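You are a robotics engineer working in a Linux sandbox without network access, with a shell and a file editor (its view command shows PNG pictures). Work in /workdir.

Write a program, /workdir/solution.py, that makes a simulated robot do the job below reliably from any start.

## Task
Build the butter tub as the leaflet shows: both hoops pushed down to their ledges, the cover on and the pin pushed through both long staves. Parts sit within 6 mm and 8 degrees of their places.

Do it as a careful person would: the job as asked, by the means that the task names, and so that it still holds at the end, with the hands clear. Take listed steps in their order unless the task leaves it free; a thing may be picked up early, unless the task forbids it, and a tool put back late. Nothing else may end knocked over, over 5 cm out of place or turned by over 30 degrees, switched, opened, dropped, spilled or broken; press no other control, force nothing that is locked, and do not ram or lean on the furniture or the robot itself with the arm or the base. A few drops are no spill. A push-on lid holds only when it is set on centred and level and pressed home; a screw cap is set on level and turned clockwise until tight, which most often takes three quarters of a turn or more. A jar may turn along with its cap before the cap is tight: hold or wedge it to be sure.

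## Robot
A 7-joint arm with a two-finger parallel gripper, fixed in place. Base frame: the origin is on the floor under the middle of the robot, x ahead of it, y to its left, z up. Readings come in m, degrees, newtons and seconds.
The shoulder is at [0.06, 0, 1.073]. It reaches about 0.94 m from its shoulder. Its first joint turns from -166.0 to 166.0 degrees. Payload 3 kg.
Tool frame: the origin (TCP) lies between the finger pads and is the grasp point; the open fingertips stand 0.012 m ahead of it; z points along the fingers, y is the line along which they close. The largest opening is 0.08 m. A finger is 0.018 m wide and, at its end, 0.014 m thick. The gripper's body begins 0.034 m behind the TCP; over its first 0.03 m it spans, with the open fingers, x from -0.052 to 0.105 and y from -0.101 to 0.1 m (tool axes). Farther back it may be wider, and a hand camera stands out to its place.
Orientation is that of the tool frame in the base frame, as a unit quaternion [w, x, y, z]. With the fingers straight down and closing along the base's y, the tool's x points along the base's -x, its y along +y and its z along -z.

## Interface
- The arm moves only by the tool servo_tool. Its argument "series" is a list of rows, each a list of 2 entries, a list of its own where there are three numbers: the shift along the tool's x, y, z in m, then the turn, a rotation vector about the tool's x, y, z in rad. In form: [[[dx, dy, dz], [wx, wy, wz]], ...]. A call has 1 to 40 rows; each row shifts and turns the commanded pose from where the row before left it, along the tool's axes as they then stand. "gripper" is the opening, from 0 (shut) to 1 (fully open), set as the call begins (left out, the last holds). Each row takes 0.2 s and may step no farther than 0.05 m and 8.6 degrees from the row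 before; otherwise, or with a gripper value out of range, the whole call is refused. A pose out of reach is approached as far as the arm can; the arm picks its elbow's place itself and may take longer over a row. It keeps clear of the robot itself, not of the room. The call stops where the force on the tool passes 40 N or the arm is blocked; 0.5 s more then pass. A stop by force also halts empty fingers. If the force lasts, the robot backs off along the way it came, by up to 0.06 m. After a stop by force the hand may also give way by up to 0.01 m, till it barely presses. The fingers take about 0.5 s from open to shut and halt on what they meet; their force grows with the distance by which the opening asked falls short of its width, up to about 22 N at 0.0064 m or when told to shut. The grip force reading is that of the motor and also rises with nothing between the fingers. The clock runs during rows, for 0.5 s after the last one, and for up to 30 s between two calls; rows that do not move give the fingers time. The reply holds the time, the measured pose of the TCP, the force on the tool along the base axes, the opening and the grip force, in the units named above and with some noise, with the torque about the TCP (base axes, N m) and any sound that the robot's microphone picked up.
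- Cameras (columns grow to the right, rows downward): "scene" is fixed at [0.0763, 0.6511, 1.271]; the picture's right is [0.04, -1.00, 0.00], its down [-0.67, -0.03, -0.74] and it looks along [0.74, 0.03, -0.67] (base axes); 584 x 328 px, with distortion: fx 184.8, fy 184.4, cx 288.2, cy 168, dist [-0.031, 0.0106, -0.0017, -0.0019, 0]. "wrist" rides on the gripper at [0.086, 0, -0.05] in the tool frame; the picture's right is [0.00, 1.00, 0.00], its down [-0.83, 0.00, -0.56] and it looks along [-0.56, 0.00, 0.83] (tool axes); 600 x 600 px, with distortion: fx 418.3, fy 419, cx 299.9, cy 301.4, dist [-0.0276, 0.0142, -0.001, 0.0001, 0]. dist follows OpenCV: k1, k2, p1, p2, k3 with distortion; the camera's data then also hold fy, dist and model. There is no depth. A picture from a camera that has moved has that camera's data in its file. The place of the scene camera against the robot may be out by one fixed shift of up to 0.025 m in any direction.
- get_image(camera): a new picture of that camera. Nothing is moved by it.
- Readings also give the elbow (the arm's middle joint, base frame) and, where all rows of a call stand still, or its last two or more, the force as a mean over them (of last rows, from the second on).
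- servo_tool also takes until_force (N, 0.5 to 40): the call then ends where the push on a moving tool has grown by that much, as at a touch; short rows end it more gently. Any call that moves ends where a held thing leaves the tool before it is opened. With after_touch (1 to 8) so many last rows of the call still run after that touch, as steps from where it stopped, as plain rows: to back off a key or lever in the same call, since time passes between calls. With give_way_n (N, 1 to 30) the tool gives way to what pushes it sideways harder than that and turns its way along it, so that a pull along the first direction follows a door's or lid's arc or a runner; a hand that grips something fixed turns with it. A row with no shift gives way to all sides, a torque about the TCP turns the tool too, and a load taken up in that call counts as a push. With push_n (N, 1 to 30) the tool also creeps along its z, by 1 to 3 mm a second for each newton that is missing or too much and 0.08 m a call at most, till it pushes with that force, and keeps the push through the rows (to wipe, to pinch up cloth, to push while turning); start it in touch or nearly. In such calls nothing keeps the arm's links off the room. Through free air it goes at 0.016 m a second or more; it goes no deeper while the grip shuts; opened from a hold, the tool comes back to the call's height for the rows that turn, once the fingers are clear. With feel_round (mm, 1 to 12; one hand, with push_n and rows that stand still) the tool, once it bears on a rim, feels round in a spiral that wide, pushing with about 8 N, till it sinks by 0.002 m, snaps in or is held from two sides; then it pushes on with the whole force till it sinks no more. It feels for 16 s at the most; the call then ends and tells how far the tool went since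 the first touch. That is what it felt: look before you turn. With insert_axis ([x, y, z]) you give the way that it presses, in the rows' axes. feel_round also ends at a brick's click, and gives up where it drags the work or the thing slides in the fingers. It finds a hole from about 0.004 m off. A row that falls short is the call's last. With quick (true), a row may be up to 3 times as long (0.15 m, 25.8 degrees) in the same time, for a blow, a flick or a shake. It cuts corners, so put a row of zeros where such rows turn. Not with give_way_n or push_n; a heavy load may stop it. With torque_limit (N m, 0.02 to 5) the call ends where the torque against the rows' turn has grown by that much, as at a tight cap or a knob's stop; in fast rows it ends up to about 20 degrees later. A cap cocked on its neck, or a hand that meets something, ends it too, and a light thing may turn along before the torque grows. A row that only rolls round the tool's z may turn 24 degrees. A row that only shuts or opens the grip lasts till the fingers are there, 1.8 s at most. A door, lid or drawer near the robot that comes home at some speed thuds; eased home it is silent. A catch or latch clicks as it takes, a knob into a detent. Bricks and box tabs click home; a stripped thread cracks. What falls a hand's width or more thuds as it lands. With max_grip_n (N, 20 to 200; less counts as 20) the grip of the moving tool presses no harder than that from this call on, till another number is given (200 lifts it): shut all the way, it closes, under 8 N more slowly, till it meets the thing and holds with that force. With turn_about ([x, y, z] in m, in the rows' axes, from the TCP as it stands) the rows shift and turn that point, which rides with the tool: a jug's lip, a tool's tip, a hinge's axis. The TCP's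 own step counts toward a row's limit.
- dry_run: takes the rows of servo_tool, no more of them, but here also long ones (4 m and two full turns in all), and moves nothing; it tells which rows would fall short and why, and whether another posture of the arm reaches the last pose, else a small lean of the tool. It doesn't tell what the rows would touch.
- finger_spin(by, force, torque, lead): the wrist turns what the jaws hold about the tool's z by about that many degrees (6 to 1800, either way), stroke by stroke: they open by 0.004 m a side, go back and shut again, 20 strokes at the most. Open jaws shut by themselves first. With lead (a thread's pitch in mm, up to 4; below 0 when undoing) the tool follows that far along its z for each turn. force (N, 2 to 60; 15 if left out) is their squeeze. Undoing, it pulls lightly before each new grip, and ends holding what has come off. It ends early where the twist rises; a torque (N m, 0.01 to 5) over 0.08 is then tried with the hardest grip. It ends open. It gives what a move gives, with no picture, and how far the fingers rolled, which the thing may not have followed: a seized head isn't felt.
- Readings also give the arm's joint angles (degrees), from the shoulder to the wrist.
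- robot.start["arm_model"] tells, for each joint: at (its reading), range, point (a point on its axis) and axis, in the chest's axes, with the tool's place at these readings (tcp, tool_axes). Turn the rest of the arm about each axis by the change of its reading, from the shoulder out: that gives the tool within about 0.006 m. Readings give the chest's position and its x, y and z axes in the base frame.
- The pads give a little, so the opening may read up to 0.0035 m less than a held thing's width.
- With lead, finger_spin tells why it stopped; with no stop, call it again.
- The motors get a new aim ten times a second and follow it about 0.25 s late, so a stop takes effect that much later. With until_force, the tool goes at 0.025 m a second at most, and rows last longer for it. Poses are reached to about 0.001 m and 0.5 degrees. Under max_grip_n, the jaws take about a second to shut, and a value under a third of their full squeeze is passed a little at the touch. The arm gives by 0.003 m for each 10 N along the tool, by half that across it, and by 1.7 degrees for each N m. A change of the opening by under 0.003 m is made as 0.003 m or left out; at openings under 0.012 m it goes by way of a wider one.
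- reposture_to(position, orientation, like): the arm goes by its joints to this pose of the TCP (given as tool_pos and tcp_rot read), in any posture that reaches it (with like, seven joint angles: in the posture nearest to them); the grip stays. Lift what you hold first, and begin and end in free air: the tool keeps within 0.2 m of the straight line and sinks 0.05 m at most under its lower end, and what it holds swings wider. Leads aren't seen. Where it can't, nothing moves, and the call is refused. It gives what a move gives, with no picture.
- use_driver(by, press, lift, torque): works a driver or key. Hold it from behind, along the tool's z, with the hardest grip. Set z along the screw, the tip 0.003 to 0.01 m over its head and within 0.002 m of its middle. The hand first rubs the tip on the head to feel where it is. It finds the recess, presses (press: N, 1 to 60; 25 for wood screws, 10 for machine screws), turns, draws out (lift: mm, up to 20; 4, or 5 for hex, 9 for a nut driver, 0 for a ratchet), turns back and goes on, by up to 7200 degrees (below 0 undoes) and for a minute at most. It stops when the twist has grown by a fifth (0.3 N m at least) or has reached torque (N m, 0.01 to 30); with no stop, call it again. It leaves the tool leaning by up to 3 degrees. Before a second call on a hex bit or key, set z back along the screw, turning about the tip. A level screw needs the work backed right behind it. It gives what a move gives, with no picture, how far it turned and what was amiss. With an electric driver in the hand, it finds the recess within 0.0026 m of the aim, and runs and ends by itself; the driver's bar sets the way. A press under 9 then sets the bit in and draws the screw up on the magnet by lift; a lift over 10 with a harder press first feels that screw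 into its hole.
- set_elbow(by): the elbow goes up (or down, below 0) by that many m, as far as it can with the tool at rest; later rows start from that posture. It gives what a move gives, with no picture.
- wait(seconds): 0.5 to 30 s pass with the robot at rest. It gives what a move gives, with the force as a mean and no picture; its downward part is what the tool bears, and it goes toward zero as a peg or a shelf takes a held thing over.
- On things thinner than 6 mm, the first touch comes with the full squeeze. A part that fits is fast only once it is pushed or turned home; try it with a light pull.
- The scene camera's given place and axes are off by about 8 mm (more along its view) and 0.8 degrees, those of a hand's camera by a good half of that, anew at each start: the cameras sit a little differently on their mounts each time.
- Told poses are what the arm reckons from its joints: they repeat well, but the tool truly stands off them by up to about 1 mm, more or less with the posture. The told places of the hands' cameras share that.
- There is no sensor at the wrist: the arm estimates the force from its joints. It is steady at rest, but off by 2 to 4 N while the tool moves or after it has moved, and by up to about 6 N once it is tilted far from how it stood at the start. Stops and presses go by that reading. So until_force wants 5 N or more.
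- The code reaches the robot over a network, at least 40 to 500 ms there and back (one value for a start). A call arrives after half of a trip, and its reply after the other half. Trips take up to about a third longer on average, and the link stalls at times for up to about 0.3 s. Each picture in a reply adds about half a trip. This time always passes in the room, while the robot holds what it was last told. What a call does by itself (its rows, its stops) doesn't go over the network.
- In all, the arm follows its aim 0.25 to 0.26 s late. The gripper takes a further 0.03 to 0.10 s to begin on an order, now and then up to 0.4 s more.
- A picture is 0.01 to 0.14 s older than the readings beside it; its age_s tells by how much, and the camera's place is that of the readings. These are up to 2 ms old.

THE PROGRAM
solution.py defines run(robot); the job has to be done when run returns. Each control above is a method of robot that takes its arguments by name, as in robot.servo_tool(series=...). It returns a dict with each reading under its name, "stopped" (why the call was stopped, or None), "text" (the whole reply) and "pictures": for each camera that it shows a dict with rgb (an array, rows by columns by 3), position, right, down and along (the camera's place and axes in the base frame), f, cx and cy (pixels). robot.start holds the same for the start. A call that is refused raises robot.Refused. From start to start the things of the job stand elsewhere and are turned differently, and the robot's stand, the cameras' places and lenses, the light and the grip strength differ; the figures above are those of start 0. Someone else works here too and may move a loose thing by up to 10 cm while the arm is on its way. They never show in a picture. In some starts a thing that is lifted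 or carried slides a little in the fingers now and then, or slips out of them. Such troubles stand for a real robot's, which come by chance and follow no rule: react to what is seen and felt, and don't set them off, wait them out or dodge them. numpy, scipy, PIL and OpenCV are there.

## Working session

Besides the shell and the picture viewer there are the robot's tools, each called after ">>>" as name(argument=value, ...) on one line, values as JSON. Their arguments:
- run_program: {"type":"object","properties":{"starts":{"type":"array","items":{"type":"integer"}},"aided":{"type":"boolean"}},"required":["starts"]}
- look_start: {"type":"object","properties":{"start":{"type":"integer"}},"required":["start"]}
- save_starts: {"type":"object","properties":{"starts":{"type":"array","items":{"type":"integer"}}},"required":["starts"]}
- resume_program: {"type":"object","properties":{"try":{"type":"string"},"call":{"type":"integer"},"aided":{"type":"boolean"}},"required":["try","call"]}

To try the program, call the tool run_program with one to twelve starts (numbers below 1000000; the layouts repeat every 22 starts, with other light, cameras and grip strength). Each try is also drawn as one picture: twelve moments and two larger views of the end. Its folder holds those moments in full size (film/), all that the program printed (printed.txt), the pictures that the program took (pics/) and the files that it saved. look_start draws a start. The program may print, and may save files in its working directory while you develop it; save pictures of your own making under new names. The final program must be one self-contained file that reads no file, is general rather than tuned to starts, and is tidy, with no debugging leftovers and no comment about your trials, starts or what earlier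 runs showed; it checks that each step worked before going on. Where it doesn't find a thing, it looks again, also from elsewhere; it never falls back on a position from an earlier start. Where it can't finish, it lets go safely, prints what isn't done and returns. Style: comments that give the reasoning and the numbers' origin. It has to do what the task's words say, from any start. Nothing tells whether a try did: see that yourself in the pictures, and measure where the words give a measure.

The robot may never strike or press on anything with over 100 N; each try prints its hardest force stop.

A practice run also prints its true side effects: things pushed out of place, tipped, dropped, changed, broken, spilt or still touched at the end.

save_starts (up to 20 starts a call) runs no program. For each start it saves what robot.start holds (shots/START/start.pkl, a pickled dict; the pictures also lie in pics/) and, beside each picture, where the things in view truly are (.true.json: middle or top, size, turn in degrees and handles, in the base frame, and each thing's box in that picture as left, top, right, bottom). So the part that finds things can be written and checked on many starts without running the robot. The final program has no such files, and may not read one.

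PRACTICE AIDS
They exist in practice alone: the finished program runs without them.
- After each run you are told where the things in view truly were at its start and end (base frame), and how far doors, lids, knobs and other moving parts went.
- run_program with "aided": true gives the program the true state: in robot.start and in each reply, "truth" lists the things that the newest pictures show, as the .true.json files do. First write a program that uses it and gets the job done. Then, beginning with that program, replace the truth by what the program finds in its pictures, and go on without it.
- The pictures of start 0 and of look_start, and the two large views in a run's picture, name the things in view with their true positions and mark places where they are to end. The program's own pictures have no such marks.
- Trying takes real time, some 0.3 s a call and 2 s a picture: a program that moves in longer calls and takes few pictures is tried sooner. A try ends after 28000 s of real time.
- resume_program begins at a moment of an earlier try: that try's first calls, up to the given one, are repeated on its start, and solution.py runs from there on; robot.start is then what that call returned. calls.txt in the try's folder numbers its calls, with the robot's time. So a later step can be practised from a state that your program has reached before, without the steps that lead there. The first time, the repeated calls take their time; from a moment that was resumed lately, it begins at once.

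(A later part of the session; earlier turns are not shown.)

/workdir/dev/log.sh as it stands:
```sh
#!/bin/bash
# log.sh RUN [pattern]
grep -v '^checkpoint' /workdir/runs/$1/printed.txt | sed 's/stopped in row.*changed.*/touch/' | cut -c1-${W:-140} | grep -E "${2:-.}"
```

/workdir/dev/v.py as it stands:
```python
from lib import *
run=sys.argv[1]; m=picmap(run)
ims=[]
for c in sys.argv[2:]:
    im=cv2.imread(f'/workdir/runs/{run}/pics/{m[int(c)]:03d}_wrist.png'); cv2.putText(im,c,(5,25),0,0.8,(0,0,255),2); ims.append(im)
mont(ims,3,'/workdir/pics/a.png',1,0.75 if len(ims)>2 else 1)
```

View /workdir/pics/a.png

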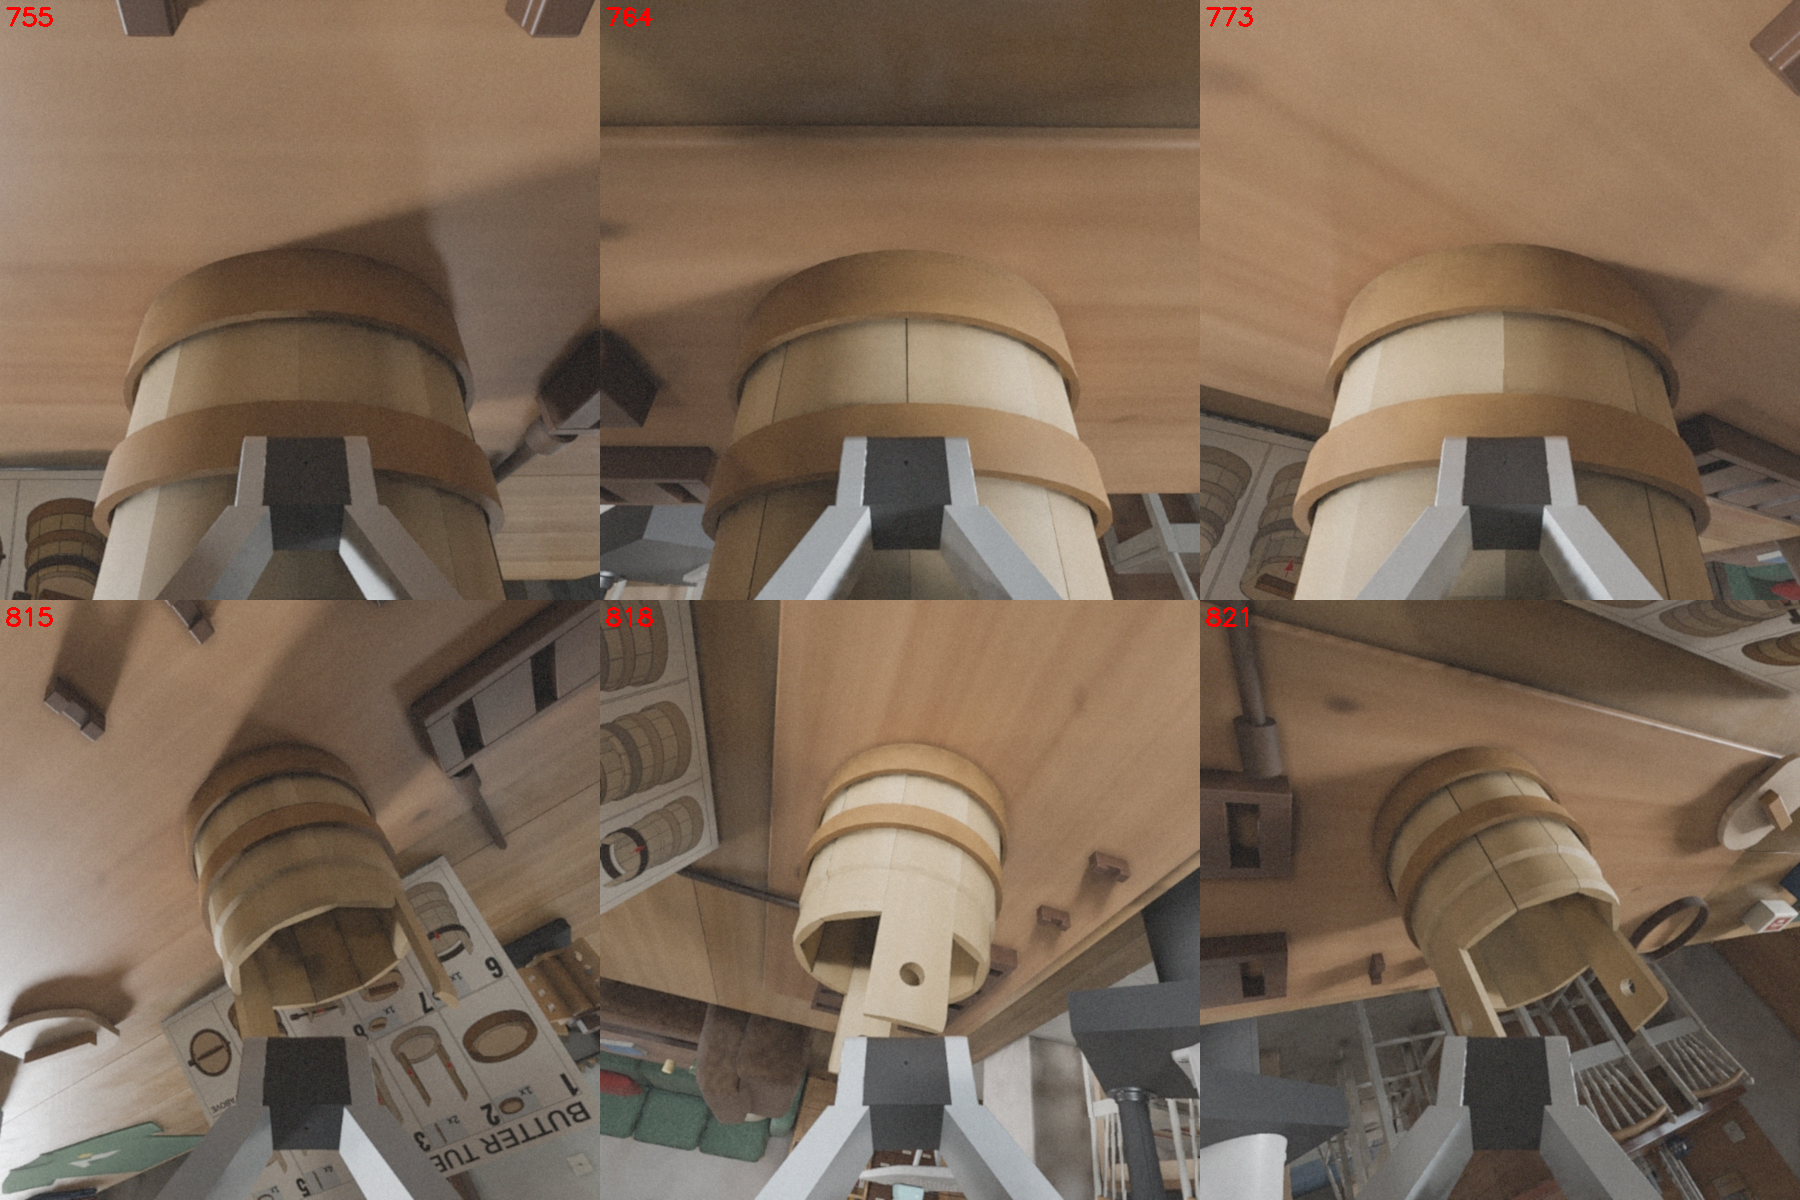

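>>> resume_program(try="022_start0", call=698, aided=true)

```text
start 0: the program ran to its end; ended at 1679 s after 322 calls; force stops 0; side effects: none; picture: runs/024_start0/film.png
truly, at the start (base frame, m): long stave middle [0.381, 0.594, 0.734], turned 12.0 degrees; short stave middle [0.177, 0.463, 0.731], turned -53.0 degrees; short stave middle [0.421, 0.486, 0.754], turned -147.0 degrees; short stave middle [0.349, 0.367, 0.753], turned -148.0 degrees; short stave middle [0.483, 0.135, 0.746], turned 120.0 degrees; long stave middle [0.245, 0.66, 0.727], turned -30.0 degrees; short stave middle [0.477, 0.227, 0.736], turned 48.0 degrees; short stave middle [0.402, 0.523, 0.792], turned -112.0 degrees; short stave middle [0.457, 0.205, 0.753], turned 139.0 degrees; short stave middle [0.5, 0.316, 0.792], turned -115.0 degrees; light hoop middle [0.735, 0.149, 0.738], turned -45.0 degrees; dark hoop middle [0.756, -0.138, 0.738], turned -125.0 degrees; tub cover middle [0.897, 0.043, 0.746], turned -67.0 degrees; locking pin middle [0.575, 0.455, 0.733], turned -128.0 degrees; stave board middle [0.559, 0.219, 0.736], turned -45.0 degrees; tub bottom middle [0.594, 0.255, 0.744], turned -45.0 degrees
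truly, at the end (base frame, m): long stave middle [0.55, 0.297, 0.825], turned 135.0 degrees; short stave middle [0.566, 0.199, 0.797], turned -117.0 degrees; short stave middle [0.603, 0.193, 0.797], turned -81.0 degrees; short stave middle [0.539, 0.226, 0.797], turned -153.0 degrees; short stave middle [0.584, 0.315, 0.798], turned 100.0 degrees; long stave middle [0.637, 0.211, 0.825], turned -45.0 degrees; short stave middle [0.654, 0.244, 0.797], turned -9.0 degrees; short stave middle [0.648, 0.282, 0.798], turned 27.0 degrees; short stave middle [0.622, 0.309, 0.798], turned 63.0 degrees; short stave middle [0.533, 0.263, 0.797], turned 171.0 degrees; light hoop middle [0.594, 0.254, 0.797], turned 179.0 degrees; dark hoop middle [0.594, 0.255, 0.84], turned 84.0 degrees; tub cover middle [0.694, 0.046, 0.746], turned 165.0 degrees; locking pin middle [0.575, 0.455, 0.733], turned -128.0 degrees; tub bottom middle [0.594, 0.254, 0.744], turned -45.0 degrees; stave board middle [0.559, 0.219, 0.736], turned -45.0 degrees
.7 F [-2.1 -2.8  1.2] stopped in row 12: the force on the tool changed b
   feel short 2.8 F [ 1.8 -0.1  4.9] None
   update cover True s0.59 2 [-0.2 -2.9 -0.2] [0.6 0.1 0.7]
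checkpoint 870  t=1448 cpu=11
[870 t1448 c11] MOVE cover (348,50,16) up [-0.    0.01  1.  ] -> None (140,-125,16) c3.6
   update cover True s0.59 2 [-0. -0. -0.] [-0.  0.  0.]
  take w15 at [-18.   0.  34.] way [ 0.5   0.   -0.87] down -0.87 
   glance [ 0.2 -0.  -0.2]
   held s0.60   [882 t1466 c12] in hand gap 15.6 True [ 0.  -0.4 -0.1] [-1.1 -0.8  0. ]
   held s0.57   [886 t1472 c12] in hand gap 15.6 True [-0.1  0.2  0.4] [ 1.3 -0.3 -0.2]
   feel short 4.4 F [0.2 0.3 0.7] stopped in row 15: the force on the tool changed b
checkpoint 889  t=1481 cpu=12
[889 t1481 c12] MOVE cover (140,-125,16) up [-0.  0.  1.] -> cover (1,-0,138) c0.1
   update cover True s0.61 2 [ 1.6  1.  -0.5] [0.1 0.  0.1]
  take w15 at [ 0.  0. 32.] way [ 0.  0. -1.] down -1.00 
   glance [-0.1  0.  -0.1]
   held s0.00   [907 t1506 c13] in hand gap 15.6 False [0. 0. 0.] [0. 0. 0.]
   update cover True s0.73 6 [ 0.3 -0.4 -0.3] [0.1 0.2 0.1]
Trouble: the cover was not to be seen in the fingers.
checkpoint 932  t=1546 cpu=14
[932 t1546 c14] MOVE cover (141,-124,16) up [-0.01  0.    1.  ] -> cover (1,-0,138) c0.2
   update cover True s0.68 2 [-0.  -0.2 -0.1] [-0.3  0.3  0.1]
  take w15 at [ 0.  0. 32.] way [ 0.  0. -1.] down -1.00 
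   glance [ 0.1 -0.1 -0.1]
   held s0.00   [954 t1580 c15] in hand gap 15.6 False [0. 0. 0.] [0. 0. 0.]
   update cover True s0.70 6 [-0.1 -0.3  0.2] [ 0.2 -0.6 -0. ]
Trouble: the cover was not to be seen in the fingers.
checkpoint 979  t=1621 cpu=15
[979 t1621 c15] MOVE cover (142,-124,16) up [-0.  0.  1.] -> cover (1,-0,138) c0.9
   update cover True s0.67 2 [ 0.1  0.3 -0.2] [-0.2  0.1  0.1]
  take w15 at [-24.   0.  32.] way [ 0.  0. -1.] down -1.00 
Trouble: the cover seems to have moved.
checkpoint 992  t=1642 cpu=15
[992 t1642 c15] MOVE cover (141,-124,15) up [-0.01 -0.    1.  ] -> cover (1,-0,138) c0.9
   update cover False s0.67 2 [0. 0. 0.] [0. 0. 0.]
   update cover False s0.67 6 [0. 0. 0.] [0. 0. 0.]
[1020 t1679 c18] SEARCH 7 missing {} strays 0
Trouble: the cover was not where it had been seen.
checkpoint 1020  t=1679 cpu=18
['putting the cover on', 'putting the pin on']
[('light hoop', [0.594, 0.254, 0.797], 0), ('dark hoop', [0.594, 0.255, 0.84], 1), ('tub cover', [0.694, 0.046, 0.746], 0), ('locking pin', [0.575, 0.455, 0.733], 6), ('tub bottom', [0.594, 0.254, 0.744], 0)]
```

```bash
cd /workdir/dev; W=200 ./log.sh 024_start0 | head -64; python v.py 024_start0 $(grep get_image ../runs/024_start0/calls.txt | awk '$1>=878 && $1<=907 || $1>985{print $1}' | sed -n '1p;2p;6p;7p;9p;10p')
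```

```text
[698 t1133 c1] MOVE light hoop (175,25,9) up [ 0.   -0.01  1.  ] -> light hoop (0,-1,133) c0.3
   update light hoop True s0.63 2 [0.  0.4 0. ] [0.6 0.3 0. ]
  take w5 at [69.  0. 21.] way [ 0.  0. -1.] down -1.00 
   glance [-0.  -0.1 -0.1]
   held s0.74   [718 t1164 c1] in hand gap 4.4 True [ 0.4 -0.8  0.3] [ 0.1 -0.1  0. ]
   held s0.64   [723 t1173 c2] in hand gap 4.4 True [-0.6 -0.1 -0.4] [-0.   0.2  0. ]
   tub True s0.46 [-0.7  0.3 -0. ] [-0.  0. -0.]
   held s0.68   [726 t1177 c2] in hand gap 4.4 True [-0.3 -0.1  0.2] [ 0.  0. -0.]
   tub True s0.53 [-0.   0.1 -0. ] [-0. -0.  0.]
   held s0.54   [729 t1182 c2] in hand gap 4.4 True [0.2 0.3 0.1] [0.1 0.  0. ]
   tub True s0.49 [0.2 0.3 0. ] [-0. -0. -0.]
   tub True s0.42 [ 0.1 -0.  -0. ] [0. 0. 0.]
   tub True s0.50 [-0.  0. -0.] [ 0.  0. -0.]
  TUB doubt [] 0:0.61(-0.8,0.3) 1:0.60(-1.1,0.2) 2:0.62(-1.5,-0.1) 3:0.62(-1.2,-0.2) 4:0.74(-1.0,0.5) 5:0.66(-1.2,1.1) 6:0.47(-1.2,0.6) 7:0.70(-0.8,0.7) 8:0.39(-1.0,0.2) 9:0.58(-1.3,-0.4)
   feel short 6.7 F [-1.3 -0.5 -0.3] touch
  [744 t1212 c3] PUSH light hoop 234 1.1
   feel short 5.5 F [ 1.7 -1.3  8.6] None
  [751 t1229 c3] PUSH light hoop 54 -0.3
   feel short 6.4 F [-2.9 -0.1 -0.3] touch
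  [757 t1243 c3] PUSH light hoop 306 0.9
   feel short 5.2 F [-0.4  1.5  9.3] None
  [763 t1259 c3] PUSH light hoop 126 -0.8
   tub True s0.24 [-0.  -0.8 -0. ] [-0.   0.   0.1]
   tub True s0.51 [-0.1  0.  -0. ] [-0.  0.  0.]
  TUB doubt [] 0:0.56(-1.2,0.3) 1:0.57(-1.5,-0.1) 2:0.60(-1.3,0.2) 3:0.49(-1.1,-0.6) 4:0.66(-1.4,0.4) 5:0.50(-1.6,0.8) 6:0.34(-6.4,-1.1) 7:0.60(-1.1,-0.3) 8:0.42(-1.5,0.3) 9:0.62(-1.4,-0.2)
[773 t1274 c7] MOVE dark hoop (392,-163,8) up [ 0. -0.  1.] -> dark hoop (0,-0,133) c0.3
   update dark hoop True s0.69 2 [-0.   0.7 -0.1] [-0.   0.1 -0. ]
  take w5 at [66.  0. 21.] way [ 0.  0. -1.] down -1.00 
   glance [0.  0.1 0.1]
   held s0.81   [790 t1303 c7] in hand gap 3.6 True [0.1 0.5 0.8] [ 0.2  0.1 -0. ]
   held s0.71   [795 t1312 c7] in hand gap 3.6 True [-1.  -0.2 -0.5] [-0.2 -0.  -0. ]
   tub True s0.39 [-0.4  0.4 -0. ] [-0.   0.   0.1]
   held s0.68   [798 t1316 c8] in hand gap 3.6 True [0.2 0.1 0.2] [-0.  0.  0.]
   tub True s0.40 [ 0.1  0.  -0. ] [0. 0. 0.]
   held s0.59   [801 t1322 c8] in hand gap 3.6 True [-0.5  0.2  0.1] [ 0.1 -0.   0. ]
   tub True s0.47 [0.2 0.5 0. ] [0. 0. 0.]
   tub True s0.45 [ 0.1 -0.9  0. ] [0. 0. 0.]
   tub True s0.58 [-0. -0.  0.] [-0.  0. -0.]
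  TUB doubt [] 0:0.69(-1.9,-0.1) 1:0.75(-2.1,0.1) 2:0.80(-2.0,0.1) 3:0.53(-1.7,-0.3) 4:0.71(-1.5,1.1) 5:0.67(-1.8,0.9) 6:0.33(-6.8,1.3) 7:0.78(-1.4,-0.3) 8:0.59(-1.6,-0.3) 9:0.34(-0.1,-2.8)
   feel short 5.8 F [-1.8 -0.2  1.5] touch
  [818 t1352 c9] PUSH dark hoop 234 0.3
   feel short 4.8 F [ 2.1 -2.3  7.6] None
  [825 t1368 c9] PUSH dark hoop 54 -1.2
   feel short 5.5 F [-0.7 -2.6  3.2] touch
  [831 t1380 c9] PUSH dark hoop 306 -0.1
   feel short 5.4 F [ 0.2 -0.1  2. ] touch
  [838 t1396 c9] PUSH dark hoop 126 -0.6
   tub True s0.31 [0.2 0.1 0. ] [-0.   0.  -0.5]
   tub True s0.50 [-0. -0. -0.] [-0.   0.   0.1]
  TUB doubt [] 0:0.58(-2.2,0.4) 1:0.71(-1.9,0.5) 2:0.65(-2.0,0.2) 3:0.36(-1.3,-0.9) 4:0.61(-2.0,0.1) 5:0.59(-1.8,0.2) 6:0.33(-6.8,1.3) 7:0.67(-1.4,0.2) 8:0.54(-1.6,0.1) 9:0.57(-2.0,0.3)
[848 t1409 c10] MOVE cover (364,64,16) up [-0.  0.  1.] -> slide (347,47,16) cinf
   update cover True s0.55 2 [ 0.2 -0.4 -0.3] [ 0.3 -0.2 -0.4]
   glance [ 0.4  0.  -0.2]
   feel short 7.7 F [-2.1 -2.8  1.2] touch
   feel short 2.8 F [ 1.8 -0.1  4.9] None
   update cover True s0.59 2 [-0.2 -2.9 -0.2] [0.6 0.1 0.7]
[870 t1448 c11] MOVE cover (348,50,16) up [-0.    0.01  1.  ] -> None (140,-125,16) c3.6
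   update cover True s0.59 2 [-0. -0. -0.] [-0.  0.  0.]
  take w15 at [-18.   0.  34.] way [ 0.5   0.   -0.87] down -0.87 
   glance [ 0.2 -0.  -0.2]
   held s0.60   [882 t1466 c12] in hand gap 15.6 True [ 0.  -0.4 -0.1] [-1.1 -0.8  0. ]
   held s0.57   [886 t1472 c12] in hand gap 15.6 True [-0.1  0.2  0.4] [ 1.3 -0.3 -0.2]
   feel short 4.4 F [0.2 0.3 0.7] touch
[889 t1481 c12] MOVE cover (140,-125,16) up [-0.  0.  1.] -> cover (1,-0,138) c0.1
```

View /workdir/pics/a.png

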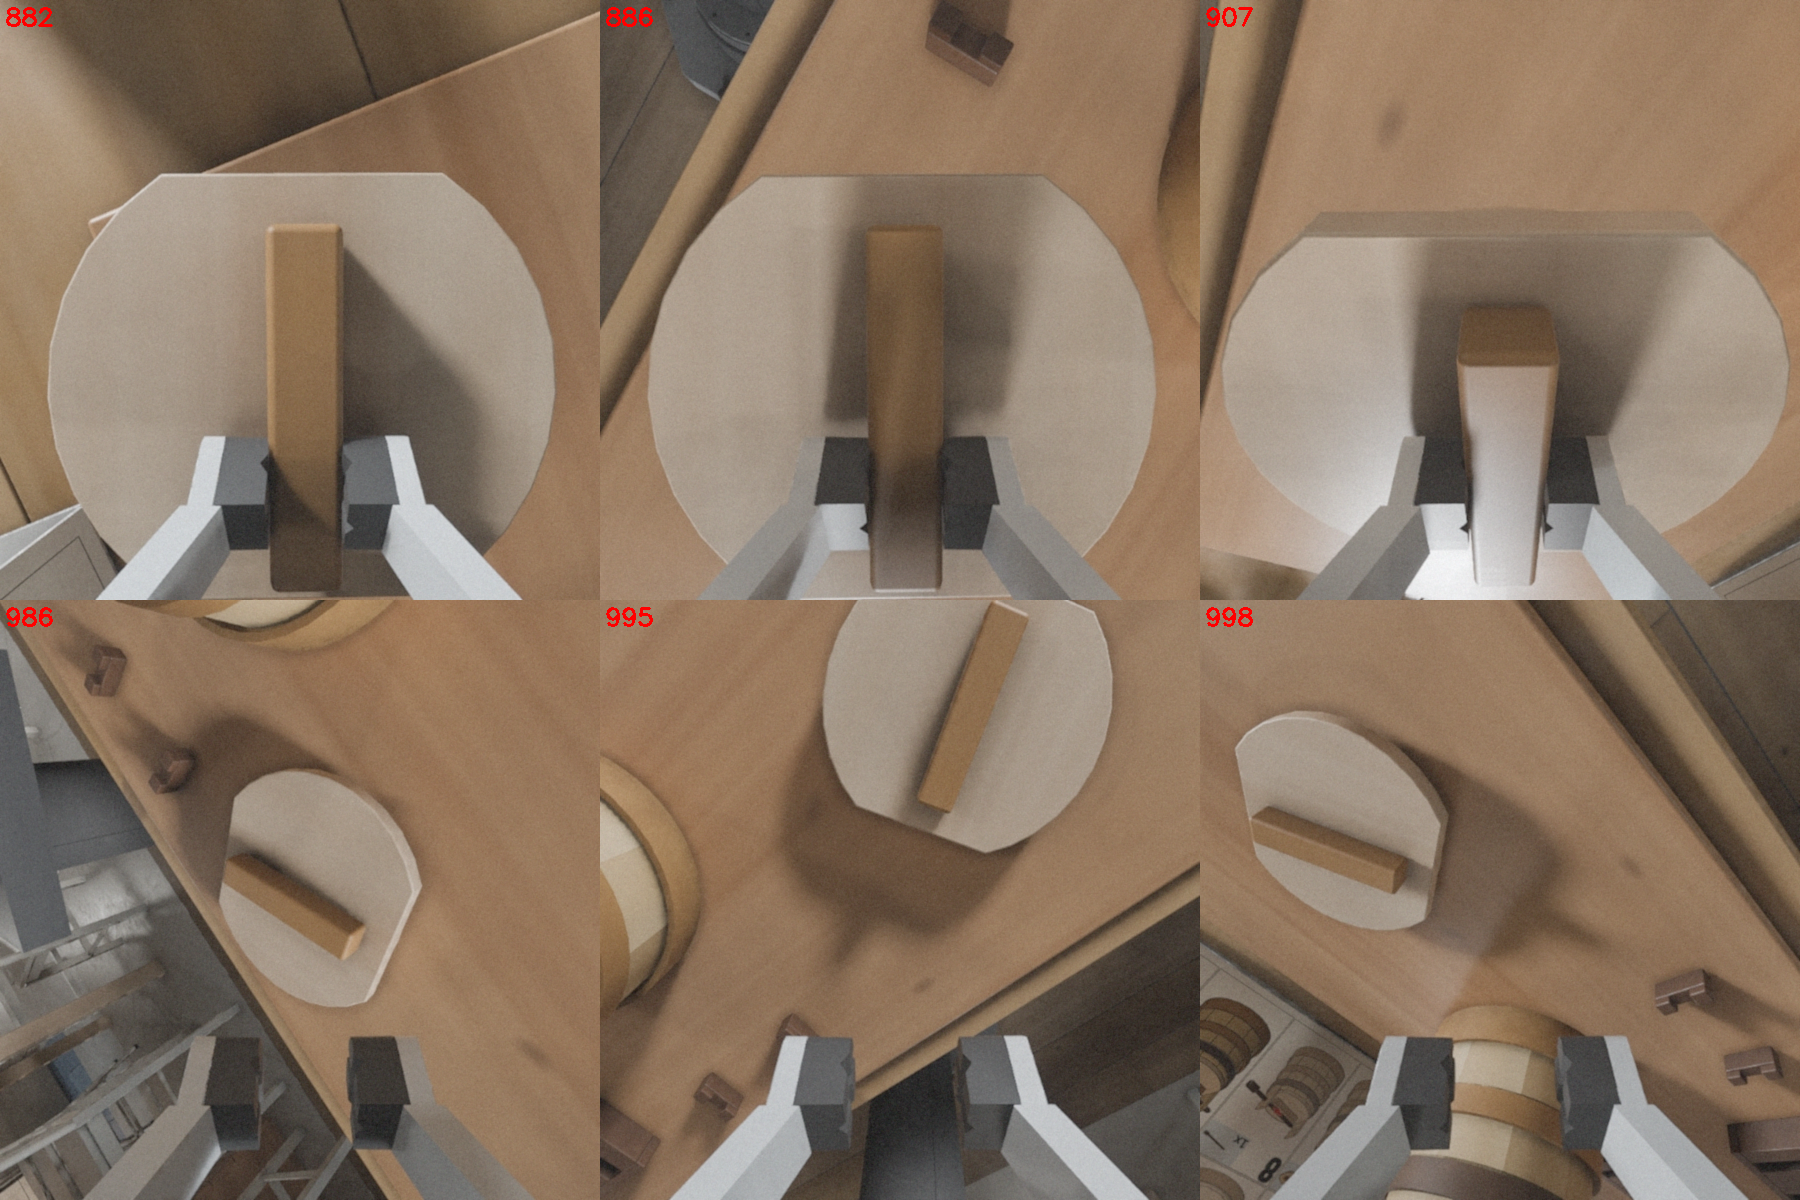

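```bash
cd /workdir/dev; wc -l src/*.py; cat build.py; cat log.sh; cat ex/full.py; cat ex/res.py
```

```text
   182 src/10_geometry.py
   214 src/20_parts.py
   122 src/30_arm.py
   278 src/40_vision.py
   459 src/50_finding.py
   182 src/60_motion.py
   356 src/70_scene.py
   312 src/80_grasps.py
   237 src/82_places.py
   158 src/84_plans.py
   263 src/86_hand.py
   147 src/90_job.py
  2910 total
import glob,sys
src=''.join(open(f).read().rstrip()+'\n\n\n' for f in sorted(glob.glob('/workdir/dev/src/*.py')))
if len(sys.argv)>1:
    ex=open(sys.argv[1]).read()
    if len(sys.argv)>2: ex=ex.replace('RUN',sys.argv[2]).replace('CALL',sys.argv[3])
    src+=open('/workdir/dev/devkit.py').read()+'\n\n'+ex
compile(src,'solution','exec')
open('/workdir/solution.py','w').write(src.rstrip()+'\n')
#!/bin/bash
# log.sh RUN [pattern]
grep -v '^checkpoint' /workdir/runs/$1/printed.txt | sed 's/stopped in row.*changed.*/touch/' | cut -c1-${W:-140} | grep -E "${2:-.}"
_run = run
def run(robot):
    robot = Counted(robot); trace(robot)
    _run(robot)
def run(robot):
    robot = Counted(robot, CALL); trace(robot)
    job = restore('/workdir/runs/RUN/cp_CALL.pkl', robot); scene = job.scene
    scene.views = []; job.arm.aim = np.eye(4); job.arm.note(robot.start)
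    scene.surveyed = True; scene.pushed = getattr(scene, 'pushed', set())
    n = [0]; rec = Job.recover
    def limited(j):
        n[0] += 1; rec(j)
        if n[0] > int(os.environ.get('STEPS', 9)): raise StopAsyncIteration
    Job.recover = limited
    try: job.build()
    except StopAsyncIteration: pass
    job.hand.withdraw()
    print([w for w, _ in job.steps_left()])
    print([(x['name'], x['centre'], x['tilt']) for x in robot.last.get('truth', []) if 'stave' not in x['name']])
```

```bash
cd /workdir/dev; cat src/00* src/10_geometry.py src/20_parts.py 2>/dev/null
```

```text
from contextlib import contextmanager
from dataclasses import dataclass
from functools import cached_property, lru_cache, partial
from itertools import product

import cv2
import numpy as np
from scipy.spatial.transform import Rotation

# ------------------------------------------------------------------ geometry
# Lengths are in m and angles in rad unless a name says otherwise. A pose is a
# 4 x 4 matrix. A box is a 5 x 3 array: its three axes, its middle, its half sizes.

MM = 0.001
DEG = np.pi / 180
UP = np.array([0.0, 0.0, 1.0])
norm = np.linalg.norm


def unit(v):
    v = np.asarray(v, float)
    return v / (norm(v, axis=-1, keepdims=True) + 1e-12)


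def dot(a, b):
    return np.einsum("...i,...i->...", a, b)


def rot(axis, angle):
    """Rotation matrices about x, y or z (axis 0, 1, 2)."""
    angle = np.asarray(angle, float)
    i, j = (axis + 1) % 3, (axis + 2) % 3
    R = np.zeros(angle.shape + (3, 3))
    R[..., axis, axis] = 1
    R[..., i, i] = R[..., j, j] = np.cos(angle)
    R[..., j, i] = np.sin(angle)
    R[..., i, j] = -R[..., j, i]
    return R


def from_rotvec(w):
    return Rotation.from_rotvec(w).as_matrix()


def to_rotvec(R):
    return Rotation.from_matrix(R).as_rotvec()


def axes(z, x):
    """The right-handed frame with this z, and its x as near to the given x as can be."""
    z = unit(z)
    y = unit(np.cross(z, x))
    return np.stack([np.cross(y, z), y, z + 0 * y], -1)


def pose(R=np.eye(3), p=(0, 0, 0)):
    R, p = np.asarray(R, float), np.asarray(p, float)
    T = np.zeros(np.broadcast_shapes(R.shape[:-2], p.shape[:-1]) + (4, 4))
    T[..., :3, :3], T[..., :3, 3], T[..., 3, 3] = R, p, 1
    return T


def inv(T):
    Rt = np.swapaxes(T[..., :3, :3], -1, -2)
    return pose(Rt, -(Rt @ T[..., :3, 3:])[..., 0])


def apply(T, points):
    return np.asarray(points, float) @ np.swapaxes(T[..., :3, :3], -1, -2) + (
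        T[:3, 3] if T.ndim == 2 else T[..., None, :3, 3])


def shifted(T, by):
    return pose(T[..., :3, :3], T[..., :3, 3] + by)


def heading(v):
    return np.arctan2(v[..., 1], v[..., 0])


def level_dir(angle):
    return rot(2, angle)[..., 0]


def angle_between(a, b):
    return np.arccos(np.clip(dot(unit(a), unit(b)), -1, 1))


def apart(A, B):
    """Distance and angle between two poses."""
    return norm(A[:3, 3] - B[:3, 3]), norm(to_rotvec(A[:3, :3].T @ B[:3, :3]))


def between(A, B, step, turn):
    """Poses on the straight way from A to B (A left out), at most step and turn apart."""
    w = to_rotvec(A[:3, :3].T @ B[:3, :3])
    way = B[:3, 3] - A[:3, 3]
    n = int(max(1, np.ceil(norm(way) / step), np.ceil(norm(w) / turn)))
    f = np.arange(1, n + 1)[:, None] / n
    return pose(A[:3, :3] @ from_rotvec(f * w), A[:3, 3] + f * way)


def box(x, y, z):
    """A box from its spans along x, y and z in mm."""
    lo, hi = np.sort(np.array([x, y, z], float).T, 0) * MM
    return np.vstack([np.eye(3), (lo + hi) / 2, (hi - lo) / 2])


def placed(T, boxes):
    """Boxes (n) carried by one pose or by many: the result is (..., n, 5, 3)."""
    out = boxes @ np.swapaxes(T[..., None, :3, :3], -1, -2)
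    out[..., 3, :] += T[..., None, :3, 3]
    out[..., 4, :] = boxes[..., 4, :]
    return out


def grown(boxes, by):
    out = boxes.copy()
    out[..., 4, :] += by
    return out


SIGNS = np.array([[x, y, z] for x in (-1, 1) for y in (-1, 1) for z in (-1, 1)], float)
NO_BOXES = np.zeros((0, 5, 3))


def corners(boxes):
    return boxes[..., 3:4, :] + (SIGNS * boxes[..., 4:5, :]) @ boxes[..., :3, :]


def point_gaps(points, boxes):
    """Distance of each point (n) from each box (m), 0 inside: (n, m)."""
    local = points @ boxes[:, :3].reshape(-1, 3).T - dot(boxes[:, :3], boxes[:, 3:4]).ravel()
    out = np.maximum(np.abs(local) - boxes[:, 4].ravel(), 0).reshape(len(points), len(boxes), 3)
    return np.sqrt(dot(out, out))


def pair_gaps(a, b):
    """Gap between boxes a[i] and b[i] by the 15 separating axes; below 0 where they overlap."""
    R = a[:, :3] @ np.swapaxes(b[:, :3], 1, 2)
    A = np.abs(R)
    t = dot(a[:, :3], (b[:, 3] - a[:, 3])[:, None])
    ha, hb = a[:, 4], b[:, 4]
    best = np.maximum((np.abs(t) - ha - dot(A, hb[:, None])).max(1),
                      (np.abs((t[:, None] @ R)[:, 0]) - hb - (ha[:, None] @ A)[:, 0]).max(1))
    i, j = [1, 2, 0], [2, 0, 1]
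    reach = np.abs(t[:, j, None] * R[:, i] - t[:, i, None] * R[:, j])
    width = (ha[:, i, None] * A[:, j] + ha[:, j, None] * A[:, i]
             + hb[:, None, i] * A[:, :, j] + hb[:, None, j] * A[:, :, i])
    length = np.sqrt(np.maximum(1 - R * R, 0))
    crossed = np.where(length > 0.05, (reach - width) / np.maximum(length, 0.05), -np.inf)
    return np.maximum(best, crossed.max((1, 2)))


def gaps(moving, fixed, far=0.03):
    """For each moving box, the gap to the nearest fixed box, cut off at far."""
    flat = moving.reshape(-1, 5, 3)
    out = np.full(len(flat), float(far))
    for s in range(0, len(flat), 4000):
        a = flat[s:s + 4000]
        reach = norm(a[:, 4], axis=1) + far
        lo, hi = (a[:, 3] - reach[:, None]).min(0), (a[:, 3] + reach[:, None]).max(0)
        span = (np.abs(fixed[:, :3]) * fixed[:, 4, :, None]).sum(1)
        b = fixed[((fixed[:, 3] + span > lo) & (fixed[:, 3] - span < hi)).all(1)]
        i, j = np.nonzero(point_gaps(a[:, 3], b) < reach[:, None])
        if len(i):
            np.minimum.at(out, s + i, pair_gaps(a[i], b[j]))
    return out.reshape(moving.shape[:-2])


def hidden(eye, points, boxes):
    """Which points have one of the boxes between them and the eye."""
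    if not len(boxes) or not len(points):
        return np.zeros(len(points), bool)
    start = dot(boxes[:, :3], eye - boxes[:, 3:4])
    way = ((points - eye) @ boxes[:, :3].reshape(-1, 3).T).reshape(len(points), -1, 3)
    way = 1 / np.where(np.abs(way) < 1e-9, 1e-9, way)
    mid, half = -start * way, boxes[:, 4] * np.abs(way)
    enter, leave = (mid - half).max(2), (mid + half).min(2)
    return ((enter < leave) & (enter < 1) & (leave > 0)).any(1)


# ------------------------------------------------------------------ the kit
# Sizes in mm, measured by fitting these same outlines to close pictures of the parts.


def loft(rings, caps=True):
    """Edges (start, end and both face normals) of a solid stacked from counter-clockwise rings along z."""
    S = np.asarray(rings, float) * MM
    nxt = np.roll(S, -1, 1)
    side = unit(np.cross(unit(nxt[1:] - S[:-1]), unit(S[1:] - nxt[:-1])))
    cap = np.tile(UP, (1, S.shape[1], 1))
    faces = np.concatenate([-cap if caps else side[:1], side, cap])
    groups = ((S, S[:-1]), (nxt, S[1:]), (faces[:-1], side), (faces[1:], np.roll(side, 1, 1)))
    return np.stack([np.concatenate([g.reshape(-1, 3) for g in group]) for group in groups], 1)


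def outline(ring, z, inward=False):
    """The top edge of an upright wall; inward where the wall faces the ring's middle."""
    A = np.c_[ring, np.full(len(ring), z)] * MM
    B = np.roll(A, -1, 0)
    wall = np.cross(unit(B - A), UP)
    return np.stack([A, B, np.tile(UP, (len(A), 1)), -wall if inward else wall], 1)


def circle(radius, n=48, phase=0.0):
    return radius * level_dir(phase + np.arange(n) * 2 * np.pi / n)[:, :2]


def rectangle(x, y):
    return np.array([(x[0], y[0]), (x[1], y[0]), (x[1], y[1]), (x[0], y[1])], float)


def at_height(ring, z):
    return np.c_[ring, np.full(len(ring), z)]


def carried(T, edges):
    return np.concatenate([apply(T, edges[:, :2]), edges[:, 2:] @ T[:3, :3].T], 1)


def ring_boxes(inner, outer, z, n=20):
    half = (inner + outer) / 2 * np.tan(np.pi / n)
    return placed(pose(rot(2, np.arange(n) * 2 * np.pi / n)),
                  np.array([box((inner, outer), (-half, half), z)]))[:, 0]


def disc_boxes(apothem, z, n=10):
    """A regular polygon as the union of the strips between its opposite sides."""
    half = apothem * np.tan(np.pi / n)
    return placed(pose(rot(2, np.arange(n // 2) * 2 * np.pi / n)),
                  np.array([box((-apothem, apothem), (-half, half), z)]))[:, 0]


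class Shape:
    """A part's edges as sample points, the boxes round it, and boxes within it that hide its far edges."""

    def __init__(self, name, edges, boxes, core=NO_BOXES, step=0.006):
        self.name, self.boxes, self.core = name, np.array(boxes), np.array(core)
        self.edges = edges = np.concatenate(edges)
        length = norm(edges[:, 1] - edges[:, 0], axis=1)
        bend = angle_between(edges[:, 2], edges[:, 3])
        keep = (length > 1.5 * MM) & (bend > 2 * DEG)
        edges, length, bend = edges[keep], length[keep], bend[keep]
        count = np.maximum(1, np.round(length / step)).astype(int)
        e = np.repeat(np.arange(len(edges)), count)
        f = np.concatenate([(np.arange(c) + 0.5) / c for c in count])[:, None]
        self.points = edges[e, 0] + f * (edges[e, 1] - edges[e, 0])
        self.along = unit(edges[e, 1] - edges[e, 0])
        self.normals = edges[e, 2:]
        self.length = (length / count)[e]
        # The facets of a round surface show only where they form its outline.
        self.crease = bend[e] > 32 * DEG
        tips = corners(self.boxes).reshape(-1, 3)
        self.middle = (tips.min(0) + tips.max(0)) / 2
        self.size = norm(tips - self.middle, axis=1).max()


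def stave_shape(name, height):
    """Origin: foot of the flat inner face. x points out of the tub and z up the stave."""
    def section(z, thick, cut=0.0, inner=0.0):
        # The sides are bevelled by 18 degrees (ten staves); the outer face is an arc.
        corner = thick - 3.1 * (56 + thick) / 70
        half = [17.5 + 0.325 * x - cut for x in (inner, corner)]
        arc = [(thick - (thick - corner) * s * s, half[1] * s, z) for s in np.linspace(-1, 1, 5)]
        return [(inner, half[0], z), (inner, -half[0], z)] + arc

    edges = [loft([section(0, 12.7, 2.7, 2.3), section(5.5, 14), section(52, 14), section(55, 11),
                   section(95, 11), section(98, 8), *[section(125, 8)] * (height > 125),
                   section(height - 5, 8), section(height, 6)])]
    if name == "long stave":
        for x, sign in ((0, -1), (8, 1)):
            rim = outline(circle(HOLE_RADIUS / MM, 12), 0, inward=True)
            edges.append(carried(pose(axes((sign, 0, 0), UP), (x * MM, 0, HOLE_HEIGHT)), rim))
    steps = ((14, 21, (0, 55)), (11, 20, (55, 98)), (8, 19.2, (98, height)))
    shape = Shape(name, edges, [box((0, t), (-w, w), z) for t, w, z in steps],
                  [box((0.4, t - 3.2), (-17.3, 17.3), (max(z[0] - 3, 5), z[1] - 3)) for t, _, z in steps])
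    shape.height = height * MM
    # For rough searches: some points on the sharp edges, and the straight edges that a line
    # in space may be, each with the number of turns to try about it.
    lengthwise = np.flatnonzero(shape.crease & (np.abs(shape.along[:, 2]) > 0.95))
    crosswise = np.flatnonzero(shape.crease & (np.abs(shape.along[:, 1]) > 0.9)
                               & (np.abs(np.abs(shape.points[:, 1]) - 0.011) < 0.006))
    crosswise = crosswise[np.abs(shape.points[crosswise, 2] - shape.middle[2]) > 0.058]
    shape.sparse = np.r_[lengthwise[::3], crosswise]
    y = shape.points[shape.sparse, 1]
    side = np.arange(len(y)) < len(lengthwise[::3])
    shape.regions = np.float32([side & (y > 0), side & (y < 0), ~side]).T
    runs = [((0, 17.5, 3), (0, 17.5, height)), ((10.9, 21, 5), (10.9, 21, 52)), ((8, 20.1, 55), (8, 20.1, 95)),
            ((11.5, 21.2, 5), (7.5, 20, 95)), ((11.5, 21.2, 5), (4, 19, height)), ((5.2, 19.2, 98), (5.2, 19.2, height))]
    shape.anchors = [(*(np.array(run) * (MM, side * MM, MM)), 48) for run in runs for side in (-1, 1)]
    shape.anchors += [(*(np.array([(x, -18, z), (x, 18, z)]) * MM), 120)
                      for x, z in ((2, 0), (11, 3), (11, 53), (8, 96), (2, height))]
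    return shape


@lru_cache(maxsize=None)
def crown_shape(stave, free_sides):
    """Joints hardly show, so a stave in the tub is known by its top and by its free sides (1 toward y, -1 away)."""
    y, z = stave.edges[:, :2, 1], stave.edges[:, :2, 2]
    at_side = np.abs(y).min(1) > 0.017
    shows = np.where(at_side, np.isin(np.sign(y[:, 0]), free_sides) & (z.min(1) > 0.05) | (z.max(1) > 0.13), z.min(1) > 0.119)
    return Shape(stave.name, [stave.edges[shows]], stave.boxes, stave.core, step=0.005)


def hoop_shape(name, inner):
    """Origin: middle of the lower rim. The wall is 4.5 mm thick and 17 mm high."""
    outer = inner + 4.5
    rims = np.concatenate([outline(circle(outer), 17), outline(circle(inner), 17, inward=True)])
    lower = carried(pose(rot(0, np.pi), (0, 0, 17 * MM)), rims)
    shape = Shape(name, [rims, lower], ring_boxes(inner, outer, (0, 17)),
                  ring_boxes(inner + 1, outer - 1.5, (1, 16)), step=0.009)
    shape.radius = (inner + outer) / 2 * MM
    return shape


def cover_shape():
    """Origin: middle of the plug's underside. x runs along the handle, from flat to flat."""
    first = np.arccos(53.4 / 62.9)
    angles = np.linspace(first, np.pi - first, 15)
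    rim = 62.9 * level_dir(np.r_[angles, angles + np.pi])[:, :2]
    handle = rectangle((-39.5, 39.5), (-7.4, 7.4))
    edges = [loft([at_height(rim, 8), at_height(rim, 17)]),
             loft([at_height(handle, 17), at_height(handle, 32)], caps=False)]
    grip = box((-39.5, 39.5), (-7.4, 7.4), (17, 32))
    boxes = [grip, box((-53.4, 53.4), (-40, 40), (0, 17)), box((-42, 42), (-54, 54), (0, 17)),
             box((-25, 25), (-62, 62), (8, 17))]
    core = [grown(grip, -0.5 * MM), box((-52, 52), (-33, 33), (9, 16.5)), box((-33, 33), (-52, 52), (9, 16.5))]
    return Shape("cover", edges, boxes, core, step=0.008)


def pin_shape():
    """Origin: the tip. z runs to the head."""
    profile = ((3, 0), (5, 5), (5, 145), (9.9, 145.01), (9.9, 171.5))
    return Shape("pin", [loft([at_height(circle(r, 20), z) for r, z in profile])],
                 [box((-5, 5), (-5, 5), (0, 145)), box((-9.5, 9.5), (-9.5, 9.5), (145, 171.5))],
                 [box((-3.3, 3.3), (-3.3, 3.3), (1, 146)), box((-6.8, 6.8), (-6.8, 6.8), (145.5, 171))])


def bottom_shape(rim):
    """Origin: middle of the underside. x points at one of the ten flats of the floor."""
    floor = circle(53.1 / np.cos(np.pi / 10), 10, np.pi / 10)
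    edges = [outline(floor, 26), outline(circle(74.5), 28), outline(circle(71.05), 28, inward=True)]
    return Shape("tub bottom", edges if rim else edges[:1],
                 np.concatenate([ring_boxes(71, 74.5, (0, 28)), disc_boxes(54.5, (0, 26))]),
                 np.concatenate([ring_boxes(71.3, 73.3, (0, 27)), disc_boxes(52.3, (0, 25))]), step=0.008)


def board_shape():
    """Origin: on the board's face where the tub belongs. The two racks lie toward -x."""
    edges = [outline(rectangle((-430, 430), (-215, 115)), -1.8)]     # below its eased corner
    boxes = [box((-430, 430), (-215, 115), (-12, 0))]
    for y in RACK_ROWS:
        edges.append(outline(rectangle((-400, -130), (y - 31, y + 31)), RACK_HEIGHT))
        boxes.append(box((-400, -130), (y - 31, y + 31), (0, RACK_HEIGHT)))
        edges += [outline(rectangle((x - 8, x + 8), (y - 23.5, y + 23.5)), RACK_HEIGHT, inward=True)
                  for x in RACK_SLOTS]
    boxes += [box((x - 6, x + 6), (-176, -146), (0, 23)) for x in (-47, 30)]     # the pin's rests
    # Between its slots a rack is solid.
    ends = np.r_[-400, np.add.outer(RACK_SLOTS, (-8, 8)).ravel(), -130].reshape(-1, 2)
    core = [box(x, (y - 31, y + 31), (0, RACK_HEIGHT)) for x in ends for y in RACK_ROWS]
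    core += [box((-400, -130), (y + s * 23.5, y + s * 31), (0, RACK_HEIGHT)) for s in (-1, 1) for y in RACK_ROWS]
    return Shape("board", edges, boxes, grown(np.array(boxes[:1] + core), -MM), step=0.012)


RACK_ROWS, RACK_SLOTS, RACK_HEIGHT = (5, -135), (-375, -320, -265, -210, -155), 21.5
BOARD_THICKNESS = 0.010
HOLE_HEIGHT, HOLE_RADIUS = 0.160, 0.0065
SHORT, LONG = stave_shape("short stave", 125), stave_shape("long stave", 180)
LIGHT_HOOP, DARK_HOOP = hoop_shape("light hoop", 66.6), hoop_shape("dark hoop", 63.6)
BOTTOM, FLOOR = bottom_shape(rim=True), bottom_shape(rim=False)
COVER, PIN, BOARD = cover_shape(), pin_shape(), board_shape()


class Part:
    """A shape and the pose at which it was last seen."""

    def __init__(self, shape, T, score=0.0):
        self.shape, self.T, self.score = shape, T, score
        self.gain = self.lead = self.shown = 0.0
        self.failed = []        # grasps that did not hold, as tool poses in the part's frame
        self.shoves = 0         # how often it was moved only to make room

    @property
    def boxes(self):
        return placed(self.T, self.shape.boxes)

    @property
    def middle(self):
        return apply(self.T, self.shape.middle)


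def boxes_of(parts):
    return np.concatenate([NO_BOXES] + [part.boxes for part in parts])
```

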